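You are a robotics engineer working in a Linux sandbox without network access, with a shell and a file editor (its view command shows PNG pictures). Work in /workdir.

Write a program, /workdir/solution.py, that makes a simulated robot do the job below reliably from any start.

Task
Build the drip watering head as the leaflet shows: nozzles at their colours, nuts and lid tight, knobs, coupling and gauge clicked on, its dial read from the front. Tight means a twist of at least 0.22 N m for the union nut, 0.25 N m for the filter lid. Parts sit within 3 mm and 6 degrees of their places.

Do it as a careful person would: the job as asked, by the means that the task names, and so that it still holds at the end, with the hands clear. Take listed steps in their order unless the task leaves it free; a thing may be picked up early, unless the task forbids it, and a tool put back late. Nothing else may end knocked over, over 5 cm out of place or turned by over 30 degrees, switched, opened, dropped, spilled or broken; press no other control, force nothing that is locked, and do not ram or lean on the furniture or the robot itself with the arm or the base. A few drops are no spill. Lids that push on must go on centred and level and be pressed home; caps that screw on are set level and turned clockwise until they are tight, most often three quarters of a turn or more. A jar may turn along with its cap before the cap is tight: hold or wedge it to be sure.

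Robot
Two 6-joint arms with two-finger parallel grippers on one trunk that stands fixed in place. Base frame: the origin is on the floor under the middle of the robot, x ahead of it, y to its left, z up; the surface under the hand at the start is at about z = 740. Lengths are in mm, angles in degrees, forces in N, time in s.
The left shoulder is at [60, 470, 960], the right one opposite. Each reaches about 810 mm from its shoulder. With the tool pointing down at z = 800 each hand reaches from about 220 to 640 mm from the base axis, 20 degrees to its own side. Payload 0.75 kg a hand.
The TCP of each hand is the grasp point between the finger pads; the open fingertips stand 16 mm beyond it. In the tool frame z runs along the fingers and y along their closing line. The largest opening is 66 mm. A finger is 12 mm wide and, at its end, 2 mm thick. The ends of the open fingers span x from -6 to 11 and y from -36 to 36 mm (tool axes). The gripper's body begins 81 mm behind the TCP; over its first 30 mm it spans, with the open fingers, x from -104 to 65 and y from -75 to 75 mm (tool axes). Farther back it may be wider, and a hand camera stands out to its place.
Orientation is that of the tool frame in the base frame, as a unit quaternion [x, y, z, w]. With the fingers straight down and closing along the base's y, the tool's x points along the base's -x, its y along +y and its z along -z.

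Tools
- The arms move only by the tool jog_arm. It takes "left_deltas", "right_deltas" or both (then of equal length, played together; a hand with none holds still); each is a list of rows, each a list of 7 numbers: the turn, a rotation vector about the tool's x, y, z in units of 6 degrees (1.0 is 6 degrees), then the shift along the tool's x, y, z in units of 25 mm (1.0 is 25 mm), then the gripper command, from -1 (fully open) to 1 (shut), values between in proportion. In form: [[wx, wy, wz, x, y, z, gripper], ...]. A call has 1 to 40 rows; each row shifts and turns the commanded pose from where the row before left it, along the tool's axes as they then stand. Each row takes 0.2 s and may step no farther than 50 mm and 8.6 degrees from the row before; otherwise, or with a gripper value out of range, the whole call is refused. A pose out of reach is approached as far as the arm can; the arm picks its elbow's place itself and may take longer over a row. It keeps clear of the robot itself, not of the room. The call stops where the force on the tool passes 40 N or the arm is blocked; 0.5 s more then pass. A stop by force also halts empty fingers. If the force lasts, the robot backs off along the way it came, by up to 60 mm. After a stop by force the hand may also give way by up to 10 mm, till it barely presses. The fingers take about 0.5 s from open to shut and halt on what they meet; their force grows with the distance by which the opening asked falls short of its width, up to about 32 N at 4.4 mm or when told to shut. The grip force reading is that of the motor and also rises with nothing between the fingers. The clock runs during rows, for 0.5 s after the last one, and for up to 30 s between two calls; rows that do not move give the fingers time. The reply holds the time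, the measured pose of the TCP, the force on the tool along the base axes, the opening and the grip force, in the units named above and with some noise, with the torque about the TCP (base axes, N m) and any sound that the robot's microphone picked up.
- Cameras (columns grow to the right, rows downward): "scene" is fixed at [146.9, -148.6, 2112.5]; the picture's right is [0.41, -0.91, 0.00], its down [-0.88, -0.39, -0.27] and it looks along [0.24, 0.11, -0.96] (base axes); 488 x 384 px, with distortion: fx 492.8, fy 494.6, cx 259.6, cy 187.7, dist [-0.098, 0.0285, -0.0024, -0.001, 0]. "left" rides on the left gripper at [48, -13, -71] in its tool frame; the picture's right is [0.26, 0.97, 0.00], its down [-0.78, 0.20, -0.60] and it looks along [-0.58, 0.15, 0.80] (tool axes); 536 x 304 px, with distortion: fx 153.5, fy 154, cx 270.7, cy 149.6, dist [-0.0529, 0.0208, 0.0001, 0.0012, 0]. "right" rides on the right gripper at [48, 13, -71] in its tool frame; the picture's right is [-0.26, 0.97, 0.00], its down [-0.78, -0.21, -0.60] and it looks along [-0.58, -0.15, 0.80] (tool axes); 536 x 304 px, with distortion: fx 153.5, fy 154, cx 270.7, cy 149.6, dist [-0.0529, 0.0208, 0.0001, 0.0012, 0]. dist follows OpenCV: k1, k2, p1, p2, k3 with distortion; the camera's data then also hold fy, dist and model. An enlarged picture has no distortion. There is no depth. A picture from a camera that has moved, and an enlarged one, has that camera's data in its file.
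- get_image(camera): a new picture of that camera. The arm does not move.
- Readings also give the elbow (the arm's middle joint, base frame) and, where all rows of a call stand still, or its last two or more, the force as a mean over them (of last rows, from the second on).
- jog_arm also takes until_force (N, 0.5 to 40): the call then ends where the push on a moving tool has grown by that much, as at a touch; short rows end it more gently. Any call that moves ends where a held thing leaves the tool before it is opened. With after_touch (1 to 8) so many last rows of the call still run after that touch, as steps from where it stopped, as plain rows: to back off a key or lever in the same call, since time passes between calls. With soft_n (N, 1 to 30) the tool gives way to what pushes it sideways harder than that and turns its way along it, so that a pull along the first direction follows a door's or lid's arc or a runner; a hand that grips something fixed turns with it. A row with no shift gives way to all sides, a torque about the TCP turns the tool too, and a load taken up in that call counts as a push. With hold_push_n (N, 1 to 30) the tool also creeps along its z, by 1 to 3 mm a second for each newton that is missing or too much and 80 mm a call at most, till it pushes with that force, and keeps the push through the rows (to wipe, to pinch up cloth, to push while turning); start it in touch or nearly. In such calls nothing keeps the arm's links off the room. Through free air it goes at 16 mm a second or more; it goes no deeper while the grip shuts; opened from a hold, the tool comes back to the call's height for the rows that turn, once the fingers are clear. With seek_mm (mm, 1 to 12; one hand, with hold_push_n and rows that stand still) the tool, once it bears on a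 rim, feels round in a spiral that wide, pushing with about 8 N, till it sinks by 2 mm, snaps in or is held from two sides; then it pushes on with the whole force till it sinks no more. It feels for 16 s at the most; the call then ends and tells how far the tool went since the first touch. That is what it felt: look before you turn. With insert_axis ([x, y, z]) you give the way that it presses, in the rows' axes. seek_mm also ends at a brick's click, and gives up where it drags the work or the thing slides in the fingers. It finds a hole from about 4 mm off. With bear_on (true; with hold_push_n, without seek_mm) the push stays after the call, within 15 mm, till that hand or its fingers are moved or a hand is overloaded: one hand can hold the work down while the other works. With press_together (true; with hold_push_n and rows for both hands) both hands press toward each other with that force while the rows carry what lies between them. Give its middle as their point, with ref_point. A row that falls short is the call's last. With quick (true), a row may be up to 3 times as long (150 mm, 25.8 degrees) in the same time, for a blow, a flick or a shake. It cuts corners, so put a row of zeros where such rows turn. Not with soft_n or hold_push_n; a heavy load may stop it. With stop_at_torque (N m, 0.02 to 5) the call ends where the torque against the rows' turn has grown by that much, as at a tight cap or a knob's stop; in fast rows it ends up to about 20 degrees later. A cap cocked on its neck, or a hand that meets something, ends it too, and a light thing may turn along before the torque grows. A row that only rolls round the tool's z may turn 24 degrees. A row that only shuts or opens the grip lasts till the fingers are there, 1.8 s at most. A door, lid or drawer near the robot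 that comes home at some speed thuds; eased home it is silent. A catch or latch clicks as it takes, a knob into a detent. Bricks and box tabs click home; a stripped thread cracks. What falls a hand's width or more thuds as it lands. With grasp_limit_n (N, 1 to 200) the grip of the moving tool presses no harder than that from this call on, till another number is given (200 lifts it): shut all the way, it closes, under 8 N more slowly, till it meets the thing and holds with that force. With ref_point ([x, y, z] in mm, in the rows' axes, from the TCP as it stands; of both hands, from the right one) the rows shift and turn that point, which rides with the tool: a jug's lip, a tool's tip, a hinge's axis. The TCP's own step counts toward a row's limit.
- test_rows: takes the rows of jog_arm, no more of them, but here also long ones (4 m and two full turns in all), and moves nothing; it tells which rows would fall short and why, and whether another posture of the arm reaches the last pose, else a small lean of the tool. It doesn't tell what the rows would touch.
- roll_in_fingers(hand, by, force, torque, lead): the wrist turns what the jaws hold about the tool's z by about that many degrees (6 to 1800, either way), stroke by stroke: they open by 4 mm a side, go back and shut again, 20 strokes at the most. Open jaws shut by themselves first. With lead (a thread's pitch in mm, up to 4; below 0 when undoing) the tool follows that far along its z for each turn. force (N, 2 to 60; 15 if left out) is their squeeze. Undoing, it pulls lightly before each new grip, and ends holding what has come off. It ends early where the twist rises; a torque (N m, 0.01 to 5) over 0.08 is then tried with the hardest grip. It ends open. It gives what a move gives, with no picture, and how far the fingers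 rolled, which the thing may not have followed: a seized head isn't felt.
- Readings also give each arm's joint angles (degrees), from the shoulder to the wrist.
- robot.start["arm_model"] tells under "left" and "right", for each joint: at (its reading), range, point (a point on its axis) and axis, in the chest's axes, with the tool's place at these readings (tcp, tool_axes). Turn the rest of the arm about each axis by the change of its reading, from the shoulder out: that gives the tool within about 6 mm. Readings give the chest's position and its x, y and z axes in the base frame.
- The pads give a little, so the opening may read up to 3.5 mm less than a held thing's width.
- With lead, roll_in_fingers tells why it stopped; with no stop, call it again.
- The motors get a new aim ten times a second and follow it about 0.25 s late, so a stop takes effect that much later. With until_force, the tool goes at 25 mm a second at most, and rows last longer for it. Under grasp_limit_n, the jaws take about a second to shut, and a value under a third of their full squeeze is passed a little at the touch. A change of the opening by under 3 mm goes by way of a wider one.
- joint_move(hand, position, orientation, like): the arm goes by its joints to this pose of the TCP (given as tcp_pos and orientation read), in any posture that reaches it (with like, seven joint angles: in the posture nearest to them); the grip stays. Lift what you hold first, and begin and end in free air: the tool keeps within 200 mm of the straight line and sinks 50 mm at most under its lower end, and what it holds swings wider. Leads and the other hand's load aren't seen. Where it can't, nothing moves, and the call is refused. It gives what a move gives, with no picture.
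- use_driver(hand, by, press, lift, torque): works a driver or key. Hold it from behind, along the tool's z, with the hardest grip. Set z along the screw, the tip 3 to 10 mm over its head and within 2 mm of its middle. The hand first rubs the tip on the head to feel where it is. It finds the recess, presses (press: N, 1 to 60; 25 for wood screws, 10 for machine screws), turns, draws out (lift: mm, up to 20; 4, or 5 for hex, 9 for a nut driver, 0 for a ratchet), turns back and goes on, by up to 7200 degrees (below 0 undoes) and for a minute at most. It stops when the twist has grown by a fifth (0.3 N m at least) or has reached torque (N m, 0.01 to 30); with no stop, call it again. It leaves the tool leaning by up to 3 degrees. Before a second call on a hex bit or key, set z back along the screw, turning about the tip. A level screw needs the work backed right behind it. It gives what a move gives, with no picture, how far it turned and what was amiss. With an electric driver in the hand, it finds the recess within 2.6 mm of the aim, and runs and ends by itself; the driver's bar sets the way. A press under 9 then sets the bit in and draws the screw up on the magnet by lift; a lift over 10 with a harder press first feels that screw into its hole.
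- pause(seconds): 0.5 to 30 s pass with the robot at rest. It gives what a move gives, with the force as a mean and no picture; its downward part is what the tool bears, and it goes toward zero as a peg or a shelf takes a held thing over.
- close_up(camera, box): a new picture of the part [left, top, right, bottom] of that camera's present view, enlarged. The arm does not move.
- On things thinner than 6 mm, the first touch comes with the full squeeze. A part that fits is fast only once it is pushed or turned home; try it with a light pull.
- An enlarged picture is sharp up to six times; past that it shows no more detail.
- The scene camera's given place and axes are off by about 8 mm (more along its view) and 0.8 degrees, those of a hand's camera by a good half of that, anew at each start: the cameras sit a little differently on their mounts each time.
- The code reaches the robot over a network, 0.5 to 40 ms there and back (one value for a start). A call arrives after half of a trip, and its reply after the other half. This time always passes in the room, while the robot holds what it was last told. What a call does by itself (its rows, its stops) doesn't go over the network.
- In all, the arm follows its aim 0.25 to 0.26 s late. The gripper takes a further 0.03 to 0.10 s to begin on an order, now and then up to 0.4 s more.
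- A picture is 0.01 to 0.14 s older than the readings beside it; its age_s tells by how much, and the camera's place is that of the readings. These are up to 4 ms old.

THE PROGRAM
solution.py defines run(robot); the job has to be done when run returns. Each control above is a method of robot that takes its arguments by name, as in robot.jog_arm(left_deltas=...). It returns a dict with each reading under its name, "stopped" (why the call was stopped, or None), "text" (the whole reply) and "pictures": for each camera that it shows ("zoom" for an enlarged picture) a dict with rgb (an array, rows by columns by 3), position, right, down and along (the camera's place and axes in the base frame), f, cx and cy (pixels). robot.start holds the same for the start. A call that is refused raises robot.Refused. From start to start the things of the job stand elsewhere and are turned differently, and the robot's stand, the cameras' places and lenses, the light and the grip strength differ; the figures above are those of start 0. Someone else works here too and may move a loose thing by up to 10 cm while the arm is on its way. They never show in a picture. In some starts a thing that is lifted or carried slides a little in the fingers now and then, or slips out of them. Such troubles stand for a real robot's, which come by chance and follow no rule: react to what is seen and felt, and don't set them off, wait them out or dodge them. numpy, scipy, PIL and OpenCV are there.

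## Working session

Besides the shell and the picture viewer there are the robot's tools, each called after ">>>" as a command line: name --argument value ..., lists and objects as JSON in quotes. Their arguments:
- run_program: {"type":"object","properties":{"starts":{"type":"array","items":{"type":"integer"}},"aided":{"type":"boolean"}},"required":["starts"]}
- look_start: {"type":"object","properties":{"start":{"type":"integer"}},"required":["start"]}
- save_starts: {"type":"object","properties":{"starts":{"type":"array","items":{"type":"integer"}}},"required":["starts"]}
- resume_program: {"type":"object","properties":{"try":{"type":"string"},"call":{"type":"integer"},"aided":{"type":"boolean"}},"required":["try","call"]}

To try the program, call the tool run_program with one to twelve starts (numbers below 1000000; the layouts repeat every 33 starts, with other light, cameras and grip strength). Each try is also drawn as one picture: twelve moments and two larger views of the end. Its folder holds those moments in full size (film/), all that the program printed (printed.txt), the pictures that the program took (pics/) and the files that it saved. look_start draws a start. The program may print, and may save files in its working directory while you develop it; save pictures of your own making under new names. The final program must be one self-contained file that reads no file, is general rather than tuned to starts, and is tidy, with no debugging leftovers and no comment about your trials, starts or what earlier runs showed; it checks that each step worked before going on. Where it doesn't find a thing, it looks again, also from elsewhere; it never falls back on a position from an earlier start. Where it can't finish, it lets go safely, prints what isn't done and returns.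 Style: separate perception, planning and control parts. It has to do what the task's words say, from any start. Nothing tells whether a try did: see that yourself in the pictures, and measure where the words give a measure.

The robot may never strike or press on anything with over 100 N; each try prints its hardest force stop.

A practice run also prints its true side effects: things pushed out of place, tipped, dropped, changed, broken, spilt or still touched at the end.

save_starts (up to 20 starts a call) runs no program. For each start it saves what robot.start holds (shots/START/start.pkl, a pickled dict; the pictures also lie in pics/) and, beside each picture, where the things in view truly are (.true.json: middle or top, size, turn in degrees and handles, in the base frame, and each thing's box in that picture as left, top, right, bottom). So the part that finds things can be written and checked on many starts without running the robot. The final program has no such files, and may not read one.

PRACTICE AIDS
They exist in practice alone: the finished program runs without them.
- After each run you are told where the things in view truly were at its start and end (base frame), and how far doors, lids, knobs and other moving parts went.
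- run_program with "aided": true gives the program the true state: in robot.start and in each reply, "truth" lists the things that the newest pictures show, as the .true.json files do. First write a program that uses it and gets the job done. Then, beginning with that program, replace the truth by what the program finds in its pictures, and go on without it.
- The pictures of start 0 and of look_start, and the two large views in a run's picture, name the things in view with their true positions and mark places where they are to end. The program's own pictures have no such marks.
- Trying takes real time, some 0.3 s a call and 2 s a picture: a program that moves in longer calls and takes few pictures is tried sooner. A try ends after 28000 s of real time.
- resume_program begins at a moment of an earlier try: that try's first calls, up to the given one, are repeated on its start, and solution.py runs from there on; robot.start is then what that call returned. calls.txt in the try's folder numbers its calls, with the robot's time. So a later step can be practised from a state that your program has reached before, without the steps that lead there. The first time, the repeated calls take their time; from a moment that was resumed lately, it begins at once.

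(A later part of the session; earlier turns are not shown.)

```bash
cd /workdir && cat src/70_lookout.py src/60_control.py
```

```text
# ======================================================================================
# Control: taking the cameras where they are needed
# ======================================================================================

def around(centre, radius, below, above):
    return np.vstack([circle(radius, z, 8) for z in (-below, above)]) + centre


class Lookout:
    """Keeps the bench and the calibration up to date."""

    def __init__(self, body, bench):
        self.body, self.bench, self.calibration = body, bench, body.calibration
        self.votes = np.zeros((3, 3))

    def arm_for(self, point, favourite=None):
        """The arm that is nearer to a point, unless the favourite is about as near."""
        return min(self.body.arms.values(), key=lambda arm: length(point - arm.chain.shoulder) - 110 * (arm is favourite))

    def go_and_look(self, arm, target, distance, width, pitch=0, turn=0):
        """A view of the given half width of a target, from a distance; None if the arm cannot give one."""
        goal = viewpoint(arm.chain, self.calibration.mount(arm.hand), target, distance, pitch, turn)
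        if goal is None:
            return None
        self.body.travel({arm: goal}, Room(self.bench))
        return arm.look(target + np.outer((-width, width), arm.camera[:3, 0]), border=0)

    def obstacles(self, arm, without=None):
        return np.vstack([self.bench.solids(without)] + ([arm.held.solids] if arm.load else []))

    # --- The plate --------------------------------------------------------------------

    def take_plate(self, arm, view, fit, fresh):
        """Takes in a sighting of the plate; `fresh` if it may have moved since the last one."""
        if fresh:
            self.bench.plate = Mark(*fit.pose[:2, 3], TABLE, heading(fit.pose[:, 0]))
        seen = inverse(view.camera) @ fit.pose
        self.calibration.add_sighting(arm.hand, arm.angles, self.bench.plate, seen)
        return arm.camera @ seen

    def see_plate(self, arm, view, fresh=False):
        """The plate's pose as a close view shows it."""
        others = self.obstacles(arm)
        fit = fit_plate(view, self.bench.plate.pose, 2.5, others)
        if fit.score < 0.68:
            wider = [fit_plate(view, self.bench.plate.pose, reach, others) for reach in (5, 25)]
            fit = max([fit] + [fit_plate(view, trial.pose, 2.5, others) for trial in wider], key=lambda fit: fit.score)
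        if fit.score < 0.55 or fit.points < 60:
            raise Trouble("the plate is not seen where it was")
        jump = length(carry(fit.pose, PLATE_CORNERS) - carry(self.bench.plate.pose, PLATE_CORNERS)).min()
        return self.take_plate(arm, view, fit, fresh or jump > 4)

    def locate_plate(self):
        """Looks for the plate where it was, and then all over the table."""
        known = self.bench.plate
        targets = [(known.x, known.y)] if known else []
        targets += [(470, 20), (580, 20), (340, 20), (470, 180), (470, -150), (300, 180), (300, -150)]
        for turn, (x, y) in itertools.product((0, 30), targets):
            target = np.array([x, y, TABLE + 25])
            arm = self.arm_for(target)
            view, others = self.go_and_look(arm, target, 440, 310, 10, turn), self.obstacles(arm)
            if view is None:
                continue
            fits = [find_plate(view, others)] + ([fit_plate(view, known.pose, 40, others)] if known else [])
            fit = max(fits, key=lambda fit: fit.score)
            if fit.score > 0.72 and fit.points > 150:
                self.bench.plate = Mark(*fit.pose[:2, 3], TABLE, heading(fit.pose[:, 0]))
                return
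        raise Trouble("the plate is not to be found")

    def sight_plate(self, arm, views):
        """Looks at the whole plate from several sides, which teaches the arm where it is; gives how many views were good."""
        balances = []
        for distance, pitch, turn in views:
            view = self.go_and_look(arm, self.bench.plate.pose[:3, 3] + 30 * UP, distance, 240, pitch, turn)
            if view is None:
                continue
            fit = fit_plate(view, self.bench.plate.pose, 50, self.obstacles(arm))
            fit = fit_plate(view, fit.pose, 2.5, self.obstacles(arm))
            if fit.score > 0.72:
                self.votes += label_votes(view, fit.pose)
                self.take_plate(arm, view, fit, fresh=False)
                balances.append(white_balance(view, fit.pose, self.obstacles(arm)))
        if len(balances) > 1:
            arm.gains = np.median(balances, axis=0)
        return len(balances)

    def see_mount(self, arm):
        """Finds a camera on its hand; where the fingertips stand out badly, also against other backgrounds."""
        given, trials = self.calibration.given_mounts[arm.hand], []
        for ahead in (0, 80, 160):
            if ahead:
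                arm.move(shifted(parking(arm.chain), (ahead, 0, 0)))
            trials.append(find_mount(arm.picture([170, 80, 370, 200]), given, arm.gap))
            if trials[-1][1] > 0.88:
                break
        self.calibration.mounts[arm.hand], _ = max(trials, key=lambda trial: trial[1])

    def calibrate(self):
        """Finds each camera on its hand, and each arm's errors."""
        for arm in self.body.arms.values():
            self.see_mount(arm)
        self.locate_plate()
        for arm in self.body.arms.values():
            if self.sight_plate(arm, [(380, 25, 0), (300, 20, -30), (280, 30, 25), (260, 12, 0)]) < 3:
                raise Trouble(f"the {arm.hand} camera does not show the plate well")

    def label_colours(self):
        orders = itertools.permutations(range(3))
        return [list(NOZZLES)[k] for k in max(orders, key=lambda order: self.votes[range(3), order].sum())]

    # --- The loose parts --------------------------------------------------------------

    def take_parts(self, view):
        """Takes in the parts that a view shows; of two in one place the better seen one stays."""
        bench = self.bench
        found = find_parts(view, KINDS, [carry(bench.plate.pose, PLATE_HULL)] + [part.hull for part in bench.mounted()])
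        old = [part for part in bench.loose
               if not view.shows(part.hull).all() or colour_share(view, part.kind, part.pose) > 0.1]
        bench.loose = []
        for part in sorted(old + found, key=lambda part: -part.score):
            apart = (length((part.centre - other.centre)[:2]) > max(0.8 * (part.kind.radius + other.kind.radius), 20)
                     for other in bench.loose)
            if all(apart) and part.centre[0] < bench.back + 60:
                bench.loose.append(part)

    def sweep(self, near, distance, width, margin, pitch, turn, others=NO_SOLIDS):
        """Views that cover the table, outward from a place, and overlap by a margin. One side is finished first."""
        cells, arm = lattice((220, 730, 18), (-570, 570, 39), (BOARD + 10, BOARD + 10, 1)), None
        other_side = (cells[:, 1] * np.sign(near[1]) < -60) & (abs(near[1]) > 150)
        cells = cells[np.argsort(length((cells - near)[:, :2]) + 400 * other_side)]
        while len(cells):
            target = cells[(abs(cells - cells[0])[:, :2] < (0.52 * width, 0.88 * width)).all(1)].mean(0) / 2 + cells[0] / 2
            arm, covered = self.arm_for(target, arm), length(cells - cells[0]) < 40
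            view = self.go_and_look(arm, target, distance, width, pitch, turn - 0.5 * heading(target - arm.chain.shoulder))
            if view is not None:
                covered |= np.all([view.shows(cells, others=others)]
                                  + [view.shows(cells + offset) for offset in around(0, margin, 10, 30)], axis=0)
                yield view
            cells = cells[~covered]

    def search(self, near, views, kind=None):
        """Looks over the table till all the parts needed, or those of one kind, are known."""
        def wanting():
            return kind in self.bench.missing() if kind else self.bench.missing()

        for part in self.bench.loose:
            part.score = min(part.score, 0.7)
        for pitch, turn in ((5, 0), (20, 35)):
            for view in itertools.islice(self.sweep(near, 360, 250, 42, pitch, turn), views if wanting() else 0):
                self.take_parts(view)
                if not wanting():
                    return

    def clutter(self, view, kind):
        """Sets a view right by what it shows of the plate, and tells its edges from those of the known things."""
        plate = self.bench.plate.pose
        fit = fit_plate(view, plate, 4, self.bench.solids())
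        if fit.score > 0.65 and fit.points > 80:
            view.camera, view.tool = (plate @ inverse(fit.pose) @ at for at in (view.camera, view.tool))
        return Clutter(view, kind, self.bench)

    def search_fallen(self, near, views, kind):
        """Looks for a part in any attitude, also on the plate, and makes sure of it from a second side."""
        solids, margin = PLATE.solids(self.bench.plate.pose), max(kind.radius, kind.height / 2)
        for view in itertools.islice(self.sweep(near, 230, 125, margin, 5, 0, solids), views):
            first = self.clutter(view, kind)
            for candidate, side in itertools.product(first.candidates()[:2], (1, -1)):
                target = view.on_level(first.pixel(candidate), TABLE + 25)
                seconds = (self.go_and_look(self.arm_for(target), target, 190, 100, 15, side * turn) for turn in (70, 40, 20))
                second = next(filter(None, seconds), None)
                fit = first.confirm(candidate, self.clutter(second, kind)) if second else Fit(candidate)
                if fit.score > (0.68 if kind.colour == "grey" else 0.56):      # the plate is grey too
                    self.bench.loose.append(Part(kind, self.bench.grounded(Part(kind, fit.pose))))
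                    return

    def see_part(self, arm, part, reach):
        """Brings a part's pose up to date from where the hand stands; tells whether it was found."""
        view = arm.look(around(part.centre, part.kind.radius + reach, *[part.kind.height / 2] * 2))
        fit = fit_resting(view, part, reach, np.vstack([self.obstacles(arm, part), PLATE.solids(self.bench.plate.pose)]))
        if fit.score > 0.5:
            part.pose, part.score = fit.pose, max(part.score, fit.score)
            self.see_dial(view, part, part.pose)
        return fit.score > 0.5

    def see_held(self, arm, sure=True):
        """Brings the hold up to date; `sure` if the part has been seen in it before."""
        view = arm.look(around(arm.held.centre, arm.load.kind.radius + 6, *[arm.load.kind.height / 2 + 4] * 2))
        fit = fit_held(view, arm.load, sure)
        if fit.score < 0.4:
            raise Trouble(f"the {arm.load.kind.name} is not seen between the fingers")
        arm.load.pose = inverse(view.tool) @ fit.pose
        self.see_dial(view, arm.load, fit.pose)

    @staticmethod
    def see_dial(view, part, at):
        if part.kind is GAUGE and at[2, 2] > 0.7:
            dial, match = read_dial(view, at)
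            part.dial = dial if match > 0.35 else part.dial

    # --- The parts on the plate -------------------------------------------------------

    def seat_views(self, seat, arm):
        """Views of a seat, each with the plate's pose in it: from where the arm stands, if one is given, and from elsewhere."""
        for pitch, turn in [(None, None)] * bool(arm) + [(0, 0), (10, 35), (10, -35)]:
            middle = self.bench.place(seat, seat.height + seat.kind.height / 2)
            if pitch is not None:
                arm = self.arm_for(middle, arm)
                goal = viewpoint(arm.chain, self.calibration.mount(arm.hand), middle, 150, pitch, turn)
                if goal is None:
                    continue
                self.body.travel({arm: goal}, Room(self.bench))
            view = arm.look(around(middle, 50, 25, seat.kind.height / 2 + 5))
            plate = self.see_plate(arm, view)
            view.camera = arm.camera
            yield view, plate

    def see_seated(self, seat, arm=None):
        """Tells whether a part is on its seat. If not, the seat counts as empty and the part as loose or as missing."""
        fits = []
        for view, plate in self.seat_views(seat, arm):
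            fits.append(fit_seated(view, seat, plate, self.bench.solids(seat)))
            there, flat = judge_seat(view, seat, plate, fits[-1])
            if there:
                if seat.fastening == "none":
                    seat.fast, seat.done = flat, seat.done and flat
                if seat.kind is GASKET:
                    seat.high_side = heading((inverse(plate) @ fits[-1].pose)[2])
                return True
        best = max(fits, key=lambda fit: fit.score, default=Fit(None))
        if best.score > WELL_SEEN and not seat.turned:
            self.bench.loose.append(Part(seat.kind, best.pose, best.score))
        self.bench.last_seen[seat.kind] = self.bench.place(seat, BOARD)
        seat.empty()
        return False


# ======================================================================================
# Control
# ======================================================================================

class Stopped(Trouble):
    """The robot ended a move by itself."""


class Arm:
    """Moves one hand to true poses, allowing for the give and the friction of its joints."""

    SCATTER = np.array([0.08, 0.15, 0.15, 0.12, 0.12, 0.15])    # degrees by which a small step may miss
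    REVERSAL = np.array([0.4, 4.0, 1.5, 0.4, 0.4, 0.4])         # how much worse it is where it turns back
    STIFFNESS = np.array([0.75, 4.6, 4.0, 0.18, 0.65, 0.18])    # N m per degree

    def __init__(self, body, hand):
        self.body, self.hand, self.chain = body, hand, body.calibration.arms[hand]
        self.lens = body.robot.start["pictures"][hand]
        self.grip, self.load, self.load_gap = -1.0, None, 0.0      # the load is a part in the tool's frame
        self.gains = np.ones(3)         # the white balance of its camera
        self.read(body.robot.start)
        self.forget_command(adrift=False)

    def read(self, reply):
        """Takes the readings; the pose is told more finely than the joint angles, so both are used."""
        angles = np.array(reply[self.hand + "_joint angles"])[Kinematics.JOINTS]
        tool, jacobian = self.chain.jacobian(angles)
        noise = np.array([0.1] * 3 + [0.06] * 3)
        jacobian, miss = jacobian / noise[:, None], twist_between(tool, read_pose(reply, self.hand)) / noise
        self.angles = angles + np.linalg.solve(jacobian.T @ jacobian + np.eye(6) / 0.04 ** 2, jacobian.T @ miss)
        self.gap, self.force = reply[self.hand + "_finger_gap"], length(reply[self.hand + "_wrist_force"])

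    def forget_command(self, adrift=True):
        """After a stop the command is only known to lie near the readings."""
        self.command, self.lead, self.way, self.adrift = self.angles.copy(), np.zeros(6), np.zeros(6), adrift

    @property
    def true_angles(self):
        return self.angles + self.body.calibration.joint_errors(self.hand, self.angles)

    @property
    def tool(self):
        return self.chain.forward(self.true_angles)

    @property
    def camera(self):
        return self.tool @ self.body.calibration.mount(self.hand)

    @property
    def held(self):
        return self.load.carried(self.tool)

    @property
    def holding(self):
        return self.load is not None and self.gap > max(self.load_gap - 6, 0.4 * self.load_gap)

    def trail(self, angles, way):
        """How far the joints stay behind their command when they have last moved that way."""
        load = self.chain.weight_torques(angles)[1]
        friction = np.array([0.13, 0.17 + 0.08 * load, 0.28, 0.11, 0.18, 0.1])
        return way * friction + (0, 0.55 - 0.13 * load, 0, 0, 0, 0)

    def rows_to(self, command):
        """One row, or as many as it takes, to a command for the joints."""
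        step = inverse(self.chain.forward(self.command)) @ self.chain.forward(command)
        turn = rotvec(step[:3, :3])
        if length(turn) > 8.4 or length(step[:3, 3]) > 49:
            return self.rows_to((self.command + command) / 2) + self.rows_to(command)
        self.command = command
        return [[*(turn / 6), *(step[:3, 3] / 25), self.grip]]

    def still(self, count):
        return [[0.0] * 6 + [self.grip]] * count

    def rows_through(self, postures, give=0):
        """Rows that take the joints through true angles."""
        rows, last = [], self.angles
        for true in postures:
            angles = self.body.calibration.read_angles(self.hand, true)
            self.way = np.where(abs(angles - last) > 0.015, np.sign(angles - last), self.way)
            rows += self.rows_to(angles + self.lead + self.trail(angles, self.way) + give)
            last = angles
        return rows

    def posture(self, goal):
        angles = self.chain.backward(goal)
        if angles is None:
            raise Trouble(f"the {self.hand} hand cannot reach {goal[:3, 3].round()}")
        return angles

    def way_through(self, corners, pace):
        """Postures through the given ones, about `pace` mm apart, with a soft start and end."""
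        corners = np.array([self.true_angles, *corners])
        tools = [self.chain.forward(angles) for angles in corners]
        steps = [max(length(twist_between(a, b)[:3]) / pace, 1e-6) for a, b in zip(tools, tools[1:])]
        marks = np.r_[0, np.cumsum(np.maximum(steps, np.abs(np.diff(corners, axis=0)).max(1) / 7))]
        count = int(marks[-1]) + 1 + 2 * (marks[-1] > 0.3)
        speeds = np.minimum(np.minimum(np.arange(count) + 1.5, count - np.arange(count) - 0.3), 3)
        if speeds.max() * marks[-1] > 1.15 * speeds.sum():
            speeds = np.insert(speeds, count // 2, speeds.max())
        stops = np.cumsum(speeds) / speeds.sum() * marks[-1]
        return np.column_stack([np.interp(stops, marks, joint) for joint in corners.T])

    def straight(self, goals):
        """Postures on straight lines through the goals."""
        corners, postures = [self.tool, *goals], []
        for a, b in zip(corners, corners[1:]):
            twist = twist_between(a, b)
            count = int(max(length(twist[:3]) / 15, length(twist[3:]) / 5)) + 1
            postures += [self.posture(moved(a, twist * k / count)) for k in range(1, count + 1)]
        return postures

    def relax(self):
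        """Rows that take the strain off the shoulder and the elbow, which would otherwise creep on."""
        way = self.way * (1, 0, 0, 1, 1, 1)
        command = self.command + self.trail(self.angles, way) - self.trail(self.angles, self.way)
        self.way = way
        return self.still(1) + self.rows_to(command)

    def learn_lead(self, share):
        """Beyond its trail, a joint that has just moved shows the lead that it needs, or after a stop where its command is."""
        excess = self.command - self.angles - self.trail(self.angles, self.way) - self.lead
        if self.adrift:
            self.command, self.adrift = self.command - excess, False
        else:
            self.lead += share * excess

    def move(self, *goals, pace=30.0, rest=True):
        self.body.move({self: self.straight(goals)}, pace, rest)

    def nudge(self, goal, point, slack):
        """One small step of those joints that help to bring a point of the tool to its place in the goal.

        `slack` is the twist by which it may miss. Returns False where no step is worth making.
        """
        tool, jacobian = self.chain.jacobian(self.true_angles, point)
        jacobian = jacobian / np.array(slack)[:, None]
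        miss = twist_between(tool @ pose(point), goal @ pose(point)) / slack
        risk = ((jacobian * self.SCATTER) ** 2).sum(0)
        best, step = miss @ miss - 1, None
        for use in itertools.product((0, 1), repeat=6):
            part = jacobian * use
            trial = np.linalg.solve(part.T @ part + np.eye(6) * 1e-3, part.T @ miss)
            cost = length(miss - part @ trial) ** 2 + risk @ (use * np.where(trial * self.way > 0, 0.3, self.REVERSAL))
            if cost < best:
                best, step = cost, trial
        if step is None:
            return False
        way = np.where(step != 0, np.sign(step), self.way)
        command = self.command + step + self.trail(self.angles, way) - self.trail(self.angles, self.way)
        self.way = way
        rows = self.rows_to(command - 0.4 * step) + self.rows_to(command)
        self.body.play({self: rows + (self.relax() if step[1:3].any() else [])})
        self.learn_lead(0.4)
        return True

    def settle(self, goal, point=FINGERTIP, slack=(0.2, 0.2, 0.5, 0.5, 0.5, 1.0), tries=10):
        """Brings the tool to a pose near by; gives the twist that is left."""
        for _ in range(tries):
            if not self.nudge(goal, point, slack):
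                break
        return twist_between(self.tool @ pose(point), goal @ pose(point))

    def creep(self, goal, push=0.0, point=FINGERTIP):
        """One slow move to a pose near by, where it may meet something; `push` is a further force downward."""
        step = self.posture(goal) - self.true_angles
        worthwhile = abs(step) > self.SCATTER
        self.way = self.way * worthwhile
        postures = self.way_through([self.true_angles + step * worthwhile], 4)
        self.body.play({self: self.rows_through(postures, self.give_for(-push * UP, point))})

    def sink(self, goal, point=FINGERTIP):
        """Lowers the tool into a pose without passing it, and presses little if something is in the way."""
        aim = 2.5
        for _ in range(4):
            above = carry(self.tool, point)[2] - carry(goal, point)[2]
            if above < 0.5:
                break
            aim = aim if above > aim + 3 else max(min(0, aim - 0.7 * above), -1.5)
            self.creep(shifted(goal, UP * aim))

    def ease(self, push=0.0):
        """Rows that take all strain off the arm where it stands, but for a push downward."""
        self.way = np.zeros(6)
        command = self.angles + self.lead + self.trail(self.angles, self.way) + self.give_for(-push * UP, FINGERTIP)
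        return self.rows_to((self.command + command) / 2) + self.rows_to(command)

    @property
    def rolled(self):
        """The last joint's angle, counted clockwise as seen from above."""
        return self.chain.sense * self.angles[5]

    @property
    def roll_lag(self):
        return self.chain.sense * self.command[5] - self.rolled

    def roll(self, by, step, **options):
        """Turns the last joint on; tells whether it went all the way."""
        count = max(1, int(np.ceil(abs(by) / step)))
        self.command = self.command + np.eye(6)[5] * self.chain.sense * by
        rows = [[0, 0, by / count / 6, 0, 0, 0, self.grip]] * count
        stopped = self.body.call("jog_arm", **{self.hand + "_deltas": rows}, **options)["stopped"]
        if stopped:
            self.forget_command()
        return not stopped

    def give_for(self, force, point):
        """By how much the joints must be commanded on to push with a force at a point of the tool."""
        _, jacobian = self.chain.jacobian(self.true_angles, point)
        return np.degrees(jacobian[:3]).T @ force / 1000 / self.STIFFNESS

    def open_to(self, gap, **options):
        self.grip = float(np.clip(1 - gap / 33, -1, 1))
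        return self.body.play({self: self.still(1)}, **options)

    def picture(self, box):
        box = [int(round(side)) for side in box]
        return self.body.robot.close_up(camera=self.hand, box=box)["pictures"]["zoom"]

    def look(self, points, border=6):
        """An enlarged view of the hand's camera that takes in the points."""
        camera, lens = self.camera, self.lens
        local = carry(inverse(camera), points)
        flat = (local[:, :2] / np.maximum(local[:, 2:], 1)).clip(-2, 2)
        r2, (k1, k2) = (flat ** 2).sum(1, keepdims=True).clip(max=4), lens["dist"][:2]
        pixels = flat * (1 + k1 * r2 + k2 * r2 ** 2) * lens["f"] + (lens["cx"], lens["cy"])
        size = np.array(lens["rgb"].shape[1::-1])
        low, high = (pixels.min(0) - border).clip(0, size), (pixels.max(0) + border).clip(0, size)
        half = size / 2 * np.clip(((high - low) / size).max(), 1 / 6, 1)
        middle = ((low + high) / 2).clip(half, size - half)
        return View(self.picture([*(middle - half), *(middle + half)]), camera, self.tool, self.gap, self.gains)


class Body:
    """The robot: both arms and what is known of them."""

    def __init__(self, robot):
        self.robot, self.calibration = robot, Calibration(robot.start)
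        self.arms = {hand: Arm(self, hand) for hand in HANDS}
        self.latched = False        # whether a catch was last heard to take, not to come off

    def call(self, name, **arguments):
        try:
            reply = getattr(self.robot, name)(**arguments)
        except self.robot.Refused as refusal:
            for arm in self.arms.values():
                arm.forget_command()
            raise Trouble(f"{name} was refused: {refusal}") from refusal
        for arm in self.arms.values():
            arm.read(reply)
        sounds = " ".join(line for line in reply["text"].split("\n") if line.startswith("heard"))
        for sound in re.findall("snap|click|pop", sounds):
            self.latched = sound != "pop"
        return reply

    def play(self, rows, **options):
        """Plays rows for one arm or both; a stop is a trouble."""
        count = max(map(len, rows.values()))
        rows = {arm: some + arm.still(count - len(some)) for arm, some in rows.items()}
        for first in range(0, count, 40):
            deltas = {arm.hand + "_deltas": np.array(some[first:first + 40]).tolist() for arm, some in rows.items()}
            reply = self.call("jog_arm", **deltas, **options)
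            if reply["stopped"]:
                for arm in rows:
                    arm.forget_command()
                raise Stopped(reply["stopped"])
        for arm in rows:
            if arm.load and not arm.holding:
                raise Trouble(f"the {arm.load.kind.name} slipped out of the hand")
        return reply

    def move(self, postures, pace=30.0, rest=True):
        """Moves one arm or both at once, each through its own postures."""
        self.play({arm: arm.rows_through(arm.way_through(some, pace)) + (arm.relax() if rest else [])
                   for arm, some in postures.items()})
        for arm in postures:
            arm.learn_lead(0.8)

    def travel(self, goals, room):
        """Takes hands over all things into their poses; a hand with no goal goes out of the way first."""
        for arm in self.arms.values():
            if arm not in goals and length((arm.tool - parking(arm.chain))[:3, 3]) > 40:
                self.move({arm: self.way(arm, parking(arm.chain), room)})
        self.move({arm: self.way(arm, goal, room) for arm, goal in goals.items()},
                  pace=22 if any(arm.load for arm in goals) else 32)

    @staticmethod
    def way(arm, goal, room):
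        skin = np.vstack([finger_skin(arm.gap)[::3], HAND_SKIN[::2]] + ([arm.load.hull] if arm.load else []))
        return room.way(arm.chain, arm.tool, goal, skin)

    def park(self, room):
        self.travel({arm: parking(arm.chain) for arm in self.arms.values()}, room)
```

```bash
cd /workdir && cat src/50_planning.py
```

```text
# ======================================================================================
# Planning
# ======================================================================================

@dataclass
class Bench:
    """What is known of the things on the table."""
    plate: Mark = None
    seats: list = field(default_factory=list)       # in the order of the leaflet
    loose: list = field(default_factory=list)       # parts that lie about
    boards: list = field(default_factory=list)      # the near and far corners of boxes that hold the boards
    last_seen: dict = field(default_factory=dict)   # where a part of each kind went missing
    back: float = 700.0                             # from here on the leaflet may lean

    @property
    def open_seats(self):
        return [seat for seat in self.seats if not seat.done]

    def place(self, seat, z=0.0):
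        return carry(self.plate.pose, (seat.x, seat.y, z))

    def mounted(self, without=None):
        return [Part(seat.kind, self.plate.pose @ seat.at(seat.height))
                for seat in self.seats if seat.height is not None and seat is not without]

    def beneath(self, seat):
        """The parts that lie open to view on the same fitting, while this one is not there yet."""
        below = [other for other in self.seats if other.done and (other.x, other.y) == (seat.x, seat.y)]
        return [] if seat.height is not None else below[-1:] if seat.kind is NUT else below

    def solids(self, without=None):
        """The cylinders that the parts fill, but for one loose part or one seat's."""
        return np.vstack([NO_SOLIDS] + [part.solids for part in self.loose + self.mounted(without) if part is not without])

    def patches(self, colour):
        """Sets of points that bound the known parts and the label of a colour."""
        labels = [carry(self.plate.pose, LABEL_CORNERS + (seat.x, 0, 0)) for seat in self.seats if seat.kind is NOZZLES.get(colour)]
        return labels + [part.hull for part in self.loose + self.mounted() if part.kind.colour == colour]

    def grounded(self, part):
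        """The part's pose, raised or lowered to the table or the plate if it is seen that near to them."""
        hull = part.hull
        on_plate = (abs(carry(inverse(self.plate.pose), hull)[:, :2]) < PLATE_SIZE[:2] - 2).all(1)
        above = (hull[:, 2] - TABLE - PLATE_SIZE[2] * on_plate).min()
        return shifted(part.pose, -above * UP) if above < 4 else part.pose

    def missing(self):
        """The kinds of the parts that are still needed and have not been seen well."""
        needed = Counter(seat.kind for seat in self.seats if seat.height is None)
        return needed - Counter(part.kind for part in self.loose if part.score > WELL_SEEN)

    def outline_boards(self):
        for kit in KITS:
            hulls = [part.hull[:, :2] for part in self.loose if part.kind in kit and part.score > WELL_SEEN]
            if hulls:
                low, high = np.vstack(hulls).min(0) - (40, 55), np.vstack(hulls).max(0) + (40, 55)
                outward = np.array([0, 300 * np.sign(low[1] + high[1])])
                self.boards.append((np.minimum(low, low + outward), np.maximum(high, high + outward)))
        self.back = max([carry(self.plate.pose, PLATE_CORNERS)[:, 0].max() + 30] + [high[0] for _, high in self.boards])

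    def board_overlap(self, points):
        """How deep level points reach into the boxes of the boards."""
        return max([-1e3] + [np.minimum(points - low, high - points).min(-1).max() for low, high in self.boards])


class Room:
    """How high things stand over each spot of the table, for things grown sideways by several margins."""

    CELL, COLUMNS, ROWS = 2.0, 550, 800

    def __init__(self, bench, without=None):
        solids = bench.solids(without)
        if bench.plate:
            solids = np.vstack([solids, PLATE.solids(bench.plate.pose)])
        lean = length(unit(solids[:, 3:6] - solids[:, :3])[:, :2])
        tops = solids[:, [2, 5]].max(1) + lean * solids[:, 6]
        self.heights = {}
        for margin in (2, 7, 16):
            leaflet = 2 * (np.arange(self.COLUMNS) * self.CELL + margin - bench.back).clip(min=0)
            heights = self.heights[margin] = np.tile(np.float32(TABLE + leaflet), (self.ROWS, 1))
            for low, high in bench.boards if margin > 2 else ():
                cv2.rectangle(heights, *self.cells([low, high]).tolist(), BOARD, -1)
            if bench.plate:
                slab = carry(bench.plate.pose, PLATE_CORNERS + margin * np.sign(PLATE_CORNERS))
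                cv2.fillConvexPoly(heights, self.cells(slab), TABLE + PLATE_SIZE[2])
            heights[:, :round((STAND_FRONT + margin / 2) / self.CELL)] = STAND_TOP
            for k in tops.argsort():
                width = round(2 * (solids[k, 6] + margin) / self.CELL)
                cv2.line(heights, *self.cells([solids[k, :3], solids[k, 3:6]]).tolist(), tops[k], width)

    def cells(self, points):
        cells = np.asarray(points)[:, :2] / self.CELL + (0.5, self.ROWS / 2 + 0.5)
        return cells.clip(0, (self.COLUMNS - 1, self.ROWS - 1)).astype(np.int32)

    def clearance(self, points, margin):
        """How far the points stay above all things."""
        columns, rows = self.cells(points).T
        return (points[:, 2] - self.heights[margin][rows, columns]).min()

    def cost(self, chain, tool, gap):
        """How awkward a pose of a hand is: infinite where it is out of reach or touches something."""
        if tool[2, 2] > -0.55 or chain.span(tool) > chain.REACH - 13:
            return np.inf
        fingers, hand = carry(tool, finger_skin(gap)), carry(tool, HAND_SKIN)
        if self.clearance(fingers, 2) < 0 or self.clearance(hand, 7) < 4:
            return np.inf
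        crowding = max(0, -self.clearance(fingers, 7) - 8) + max(0, 20 - self.clearance(hand, 16))
        return reach_cost(chain, tool) + 0.12 * crowding

    def way(self, chain, start, goal, skin):
        """Postures that lift a hand, take it across over all things and lower it into the goal."""
        for level in np.arange(min(start[2, 3], goal[2, 3]), TABLE + 260, 15) if goal[2, 3] < TABLE + 260 else [0]:
            ends = [drawn_in(chain, shifted(tool, UP * max(0, level - tool[2, 3]))) for tool in (start, goal)]
            across = np.vstack([carry(chain.forward(angles), skin) for angles in np.linspace(*ends, 16)])
            if across[:, 2].min() > BOARD + 60 and self.clearance(across, 16) > 18:
                break
        steep = [drawn_in(chain, shifted(tool, UP * np.clip(level - tool[2, 3], 0, 20))) for tool in (start, goal)]
        return [steep[0], *ends, steep[1], drawn_in(chain, goal)]


def reach_cost(chain, tool):
    """How awkward a pose is for an arm. The robot keeps clear of its stand by its readings, so these count too."""
    angles, span = chain.backward(tool), chain.span(tool)
    if angles is None or angles[4] < 24:
        return np.inf
    if tool[0, 3] < STAND_FRONT + 150:
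        x, _, z = carry(chain.forward(angles - chain.errors), HAND_SKIN).T
        if ((x < STAND_FRONT + 5) & (z < STAND_TOP + 5)).any():
            return np.inf
    lean = angle_between(tool[:3, 2], -UP)
    return ((max(0, span - 555) / 15) ** 2 + (max(0, 300 - span) / 40) ** 2 + (lean / 22) ** 2
            + (angles[3] / 45) ** 2 + (angles[5] / 140) ** 2 + (max(0, abs(angles[5]) - 150) / 6) ** 2)


def drawn_in(chain, tool):
    """The posture for a pose, or for the nearest one toward the shoulder that is within reach."""
    inward = unit((chain.shoulder - tool[:3, 3]) * (1, 1, 0))
    for way, tilt in itertools.product(range(0, 120, 6), (0, 4, -4)):
        angles = chain.backward(moved(tool, np.r_[way * inward, tilt * np.cross(UP, inward)]))
        if angles is not None:
            return angles
    raise Trouble(f"no posture near {tool[:3, 3].round()}")


def innermost(chain):
    """How near to the robot a hand can still turn a nut."""
    angles = drawn_in(chain, pose((250, 0, TABLE + 60), tool_turn(0)))
    return STAND_FRONT + 62 + max(0, (chain.forward(angles) - chain.forward(angles - chain.errors))[0, 3])


def parking(chain):
    side = np.sign(chain.shoulder[1])
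    return pose((300, 400 * side, TABLE + 240), tool_turn(-15 * side))


def viewpoint(chain, mount, target, distance, pitch=0, turn=0):
    """A pose in which the hand's camera sees a target from a distance, clear of the fingers; None if there is none."""
    sight = unit(np.r_[-0.18 * unit(mount[:2, 3]), 1])
    for less, lean in itertools.product((1, 0.8, 0.6), range(pitch, 56, 5)):
        axes = tool_turn(heading(target - chain.shoulder) + turn, lean)
        tool = pose(target - axes @ (mount[:3, 3] + less * distance * sight), axes)
        tool = shifted(tool, tool[:3, 2] * min(0, (TABLE + 150 - tool[2, 3]) / tool[2, 2]))
        if chain.span(tool) < chain.REACH - 14 and chain.backward(tool) is not None:
            return tool
    return None


# --- Taking a part from one place to another ------------------------------------------

YAWS = np.arange(0, 360, 15)


@dataclass
class Transfer:
    cost: float = np.inf
    hand: str = None
    hold: np.ndarray = None     # the part's pose in the tool's frame
    twist: np.ndarray = None    # how the part's frame is turned first to suit the hand
    target: np.ndarray = None   # the pose into which it is put
    gap: float = None           # how far the fingers are opened to take it


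def cheapest(transfers):
    return min(transfers, key=lambda transfer: transfer.cost, default=Transfer())


def by_wall(hold):
    return abs(hold[1, 3]) > GASKET_WALL / 2


def opening(kind, hold, play=18):
    return 9 if by_wall(hold) else min(66, kind.grip_width + play)


def holds(kind, pitches, cramped=False):
    """Poses that a part may have in the hand. The gasket is taken by its wall, which keeps it round, if there is room."""
    for pitch, side in itertools.product(pitches, (-1, 1) if kind is GASKET and not cramped else (0,)):
        axes = tool_turn(0, pitch)
        yield inverse(pose((0, side * (GASKET_WALL + 0.8), kind.grip_height + 3) - axes @ PAD, axes))


def twists(part):
    """The turns of a part's frame that leave it as it looks, and after which level jaws can close on it."""
    if abs(part.pose[2, 2]) > 0.7:
        return [flat_pose(0, 0, 0, yaw) for yaw in YAWS]
    level = flat_pose(0, 0, 0, heading(part.pose[2]))
    ends = [level] + [level @ pose(2 * part.kind.middle, rot((0, 180, 0)))] * part.kind.reversible
    return [end @ flat_pose(0, 0, 0, yaw) for end in ends for yaw in (0, 180)]


def wall_costs(chain, tools):
    """The gasket's wall is best taken where it is highest, with the jaws closing across the arm, which is exact that way."""
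    outward = unit((tools[:, :3, 3] - chain.shoulder) * (1, 1, 0))
    return 0.5 * (tools[:, 2, 3].max() - tools[:, 2, 3]) + 4 * (tools[:, :3, 1] * outward).sum(1) ** 2


class Planner:
    """Chooses the hand, the grip and the places for each move."""

    EASY = 12.0         # a transfer that costs less needs no stop on the way
    STOP = 6.0          # the cost of a stop on the way

    def __init__(self, bench, chains):
        self.bench, self.chains = bench, chains

    def transfer(self, room, part, targets, pitches, matched=False, farthest=np.inf):
        """The easiest way to bring a part into one of the target poses; if matched, into the one of its own turn."""
        turns, best = twists(part), Transfer()
        at = max(part.pose, self.bench.grounded(part), key=lambda at: at[2, 3])
        for cramped in (False, True):
            if best.cost < np.inf:
                break
            for (hand, chain), hold in itertools.product(self.chains.items(), holds(part.kind, pitches, cramped)):
                tools, gap = [at @ turn @ inverse(hold) for turn in turns], opening(part.kind, hold, 7 if cramped else 18)
                take = np.array([room.cost(chain, tool, gap) for tool in tools]) + 8 * cramped
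                if by_wall(hold):
                    take += wall_costs(chain, np.array(tools))
                if take.min() < best.cost:
                    put = np.array([room.cost(chain, tool, opening(part.kind, hold) - 8) for tool in targets @ inverse(hold)])
                    put += (max(0, length((targets[0][:3, 3] - chain.shoulder)[:2]) - farthest) / 10) ** 2
                    i, k = [(take + put).argmin()] * 2 if matched else (take.argmin(), put.argmin())
                    best = cheapest([best, Transfer(take[i] + put[k], hand, hold, turns[i], targets[k], gap)])
        return best

    def to_seat(self, part, seat, room=None):
        if not part.upright:
            return Transfer()
        targets = [self.bench.plate.pose @ seat.at(seat.rest + 4, yaw - part.dial) for yaw in YAWS]
        pitches = range(0, int(part.kind.steepest) + 1, 5)
        return self.transfer(room or Room(self.bench, part), part, targets, pitches, part.kind is GAUGE, part.kind.farthest)

    def free_spots(self, room, kind, near, keep_out=None):
        """Places on the bare table, far enough from all things, the handiest first."""
        spots, around = [], np.vstack([circle(kind.radius + r, TABLE + 1, 24) for r in (-8, 10, 28)])
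        for spot in lattice((255, 575, 9), (-440, 440, 23), (0, 0, 1)):
            outside = keep_out is None or cv2.pointPolygonTest(keep_out, tuple(spot[:2]), True) < -70
            if outside and room.clearance(around + spot, 7) > 0:
                spots.append(spot)
        chosen = []
        reaches = np.array([[length((spot - chain.shoulder)[:2]) for chain in self.chains.values()] for spot in spots])
        for unease in (abs(reaches[:, 0] - 400), abs(reaches[:, 1] - 400), reaches.max(1) / 2) if spots else ():
            unease = unease + 0.15 * length(np.array(spots)[:, :2] - near[:2])
            chosen += [k for k in unease.argsort()[:2] if k not in chosen]
        return [spots[k] for k in chosen]

    def raisable(self, room, part):
        """Whether a part that lies can be taken so that the same grip sets it upright."""
        return any(room.cost(chain, part.pose @ turn @ inverse(hold), opening(part.kind, hold)) < self.EASY
                   for chain in self.chains.values() for hold in holds(part.kind, (-40, 45, 50)) for turn in twists(part))

    def to_table(self, part, seat=None, keep_out=None):
        """The easiest way to set a part on the table, as upright as can be, and then handy for its seat.

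        A squat part that is let go at a slant falls upright by itself.
        """
        room, kind = Room(self.bench, part), part.kind
        pitches = range(0, 46, 5) if part.upright else range(-180, 180, 5)
        spots = self.free_spots(room, kind, part.centre, keep_out)
        for lean in (0, 30, 90, 180) if kind.radius > 0.75 * kind.height else (0, 90):
            turns = [rot(UP * yaw) @ rot((0, way, 0)) for yaw in YAWS for way in {lean, -lean}]
            transfers = []
            for x, y, _ in spots:
                targets = [kind.resting(x, y, TABLE, turn) for turn in turns]
                targets = [target for target in targets if lean != 90 or self.raisable(room, Part(kind, target))]
                transfer = self.transfer(room, part, targets, pitches) if targets else Transfer()
                if transfer.cost < np.inf and seat and not lean:
                    staged = Part(kind, transfer.target, dial=part.dial - heading(transfer.twist[:, 0]))
                    transfer.cost += min(self.to_seat(staged, seat, room).cost, 40)
                transfers.append(transfer)
            if cheapest(transfers).cost < np.inf or part.pose[2, 2] > 0.99:
                break
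        return cheapest(transfers)

    def next_move(self, part, seat):
        """A transfer that brings a part nearer to its seat, and whether it ends there."""
        direct = self.to_seat(part, seat)
        if direct.cost > self.EASY:
            staged = self.to_table(part, seat)
            if staged.cost + self.STOP < direct.cost:
                return staged, False
        if direct.cost == np.inf:
            raise Trouble(f"no way to take the {part.kind.name} at {part.centre.round()}")
        return direct, True

    def to_rest(self, hand, load, near):
        """Where a part that is in the hand already is best set down: upright, if the hold allows it."""
        room, chain, kind = Room(self.bench), self.chains[hand], load.kind
        spots = self.free_spots(room, kind, near)
        upright, as_held = [rot(UP * yaw) for yaw in YAWS], [tool_turn(yaw, 10) @ load.pose[:3, :3] for yaw in YAWS]
        for turns, drop in itertools.product((upright, as_held), (0, 4, 10)):
            targets = [kind.resting(x, y, TABLE + drop, turn) for x, y, _ in spots for turn in turns]
            best = cheapest(Transfer(room.cost(chain, target @ inverse(load.pose), opening(kind, load.pose) - 8),
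                                     target=target) for target in targets)
            if best.cost < np.inf:
                return best.target
        raise Trouble(f"no place to put the {kind.name} down")

    def screwing(self, place):
        """The hand that turns a nut or a lid."""
        return min(self.chains, key=lambda hand: length((place - self.chains[hand].shoulder)[:2]))

    def pressing(self, seat):
        """The hand, and its pose on the plate, that presses a part home from above."""
        room, (gap, top) = Room(self.bench, seat), PRESSED[seat.kind]
        place, presses = self.bench.place(seat, seat.home + top), []
        clear, steepest = UP * max(0, seat.rim + 4 - seat.home - top), 20 if seat.kind in RINGS else 40
        for (hand, chain), pitch, turn in itertools.product(self.chains.items(), range(0, steepest + 1, 5), range(-90, 91, 15)):
            yaw = heading(place - chain.shoulder) + turn
            tool = pose(place, tool_turn(yaw, pitch)) @ pose(-FINGERTIP)
            cost = room.cost(chain, shifted(tool, clear), gap) + max(0, chain.span(tool) - 530) / 15
            if seat.high_side is not None:
                cost += 20 * np.cos(np.radians(yaw - self.bench.plate.yaw - seat.high_side)) ** 2
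            presses.append(Transfer(cost, hand, target=tool))
        if cheapest(presses).cost == np.inf:
            raise Trouble(f"no way to press the {seat.kind.name} home")
        return cheapest(presses).hand, inverse(self.bench.plate.pose) @ cheapest(presses).target

    # --- Bringing the plate within reach ----------------------------------------------

    def plate_cost(self, plate, limits):
        """How awkward the work that is left would be with the plate in a pose, and whether it could be done."""
        corners = carry(plate, PLATE_CORNERS)[:, :2]
        border = np.linspace(corners, np.roll(corners, 1, 0), 12).reshape(-1, 2)
        cost = 0.4 * max(0, TABLE_FRONT + 8 - corners[:, 0].min()) + 0.3 * max(0, self.bench.board_overlap(border))
        feasible = True
        for seat in self.bench.open_seats:
            place = carry(plate, (seat.x, seat.y, 0))
            reaches = {hand: length((place - chain.shoulder)[:2]) for hand, chain in self.chains.items()}
            sides = [np.sign(part.centre[1]) for part in self.bench.loose if part.kind is seat.kind]
            pitch = max(0, reaches["left" if sum(sides) > 0 else "right"] - 560) / 3.4
            cost += min((pitch / 22) ** 2 + 0.5 * max(0, pitch - seat.kind.steepest), 5)
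            if seat.fastening == "screw":
                hand = self.screwing(place)
                cost += (max(0, reaches[hand] - 555) / 10) ** 2 + (max(0, limits[hand] + 5 - place[0]) / 6) ** 2
                feasible &= reaches[hand] < 579 and place[0] > limits[hand] - 5
        return cost, feasible

    def plate_goal(self):
        """The shift that brings the plate where it is best worked on, or None if it stands well enough."""
        plate, limits = self.bench.plate.pose, {hand: innermost(chain) for hand, chain in self.chains.items()}
        shifts = lattice((270, 450, 19), (-120, 120, 25), (TABLE, TABLE, 1)) - plate[:3, 3]
        costs = np.array([self.plate_cost(shifted(plate, shift), limits)[0] for shift in shifts]) + 0.01 * length(shifts)
        cost, feasible = self.plate_cost(plate, limits)
        best = shifts[costs.argmin()]
        return None if (feasible and cost < costs.min() + 5) or length(best) < 8 else best

    def swept(self, shift):
        """The level outline of the plate's way."""
        corners = carry(self.bench.plate.pose, PLATE_CORNERS)
        return cv2.convexHull(np.vstack([corners, corners + shift, corners + shift * (1, 0, 0)])[:, :2].astype(np.float32))

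    def next_stroke(self, shift):
        """The first part of a shift of the plate: it is drawn out between the boards before it goes sideways."""
        corners = carry(self.bench.plate.pose, PLATE_CORNERS)[:, :2]
        border = np.linspace(corners, np.roll(corners, 1, 0), 24).reshape(-1, 2)
        overlaps = [self.bench.board_overlap(border + share * shift[:2]) for share in np.linspace(0, 1, 12)]
        if max(overlaps) > max(overlaps[0], overlaps[-1], 0) + 4 and abs(shift[0]) > 15:
            shift = shift * (1, 0, 0)
        return shift / np.ceil(length(shift) / 150)

    def pulling_grips(self, shift):
        """For each hand a pose and an opening at one of the plate's posts, from which both can shift it."""
        room, plate, options = Room(self.bench), self.bench.plate.pose, {hand: [] for hand in HANDS}
        for (hand, chain), (x, y, radius) in itertools.product(self.chains.items(), PLATE_POSTS):
            grips, gap = [], 2 * radius + 15
            heights = (26, 0), (33, 0.7), (41, 4 if y == OUTLET_ROW else 40)        # the other posts are short
            for (z, shallow), pitch, turn in itertools.product(heights, (5, 15, 25, 35, 42), range(-45, 46, 15)):
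                post = carry(plate, (x, y, z))
                axes = tool_turn(heading(post - chain.shoulder) + turn, pitch)
                tool = pose(post - axes @ FINGERTIP, axes)
                cost = room.cost(chain, tool, gap)
                if cost < np.inf:
                    cost += 0.5 * reach_cost(chain, shifted(tool, shift)) + shallow - 0.7 * (pitch / 22) ** 2
                    grips.append((cost, tool, gap))
            options[hand] += sorted(grips, key=lambda grip: grip[0])[:12]
        pairs = [(a[0] + b[0] + 2 * self.pull_softness((a[1], b[1]), shift), a, b)
                 for a, b in itertools.product(*options.values()) if length((a[1] - b[1])[:3, 3]) > 100]
        for cost, *grips in sorted(pairs, key=lambda pair: pair[0]):
            left, right = (carry(tool, np.vstack([HAND_SKIN, finger_skin(gap)[::5]])) for _, tool, gap in grips)
            if cost < np.inf and cdist(left, right).min() > 28:
                return {hand: grip[1:] for hand, grip in zip(HANDS, grips)}
        raise Trouble("the hands cannot both get hold of the plate")

    def pull_softness(self, tools, shift):
        """The mm per N by which two arms give when they pull the plate: each is stiff only toward its shoulder."""
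        stiffness = np.zeros((3, 3))
        for tool, chain in zip(tools, self.chains.values()):
            lever, out = (carry(tool, FINGERTIP) - self.bench.plate.pose[:3, 3])[:2], unit((tool[:3, 3] - chain.shoulder)[:2])
            wrench = np.vstack([np.eye(2), (-lever[1], lever[0])])
            stiffness += wrench @ (np.eye(2) / 11 + np.outer(out, out) / 1.7) @ wrench.T
        pull = np.r_[unit(shift[:2]), 0]
        return pull @ np.linalg.solve(stiffness, pull)
```

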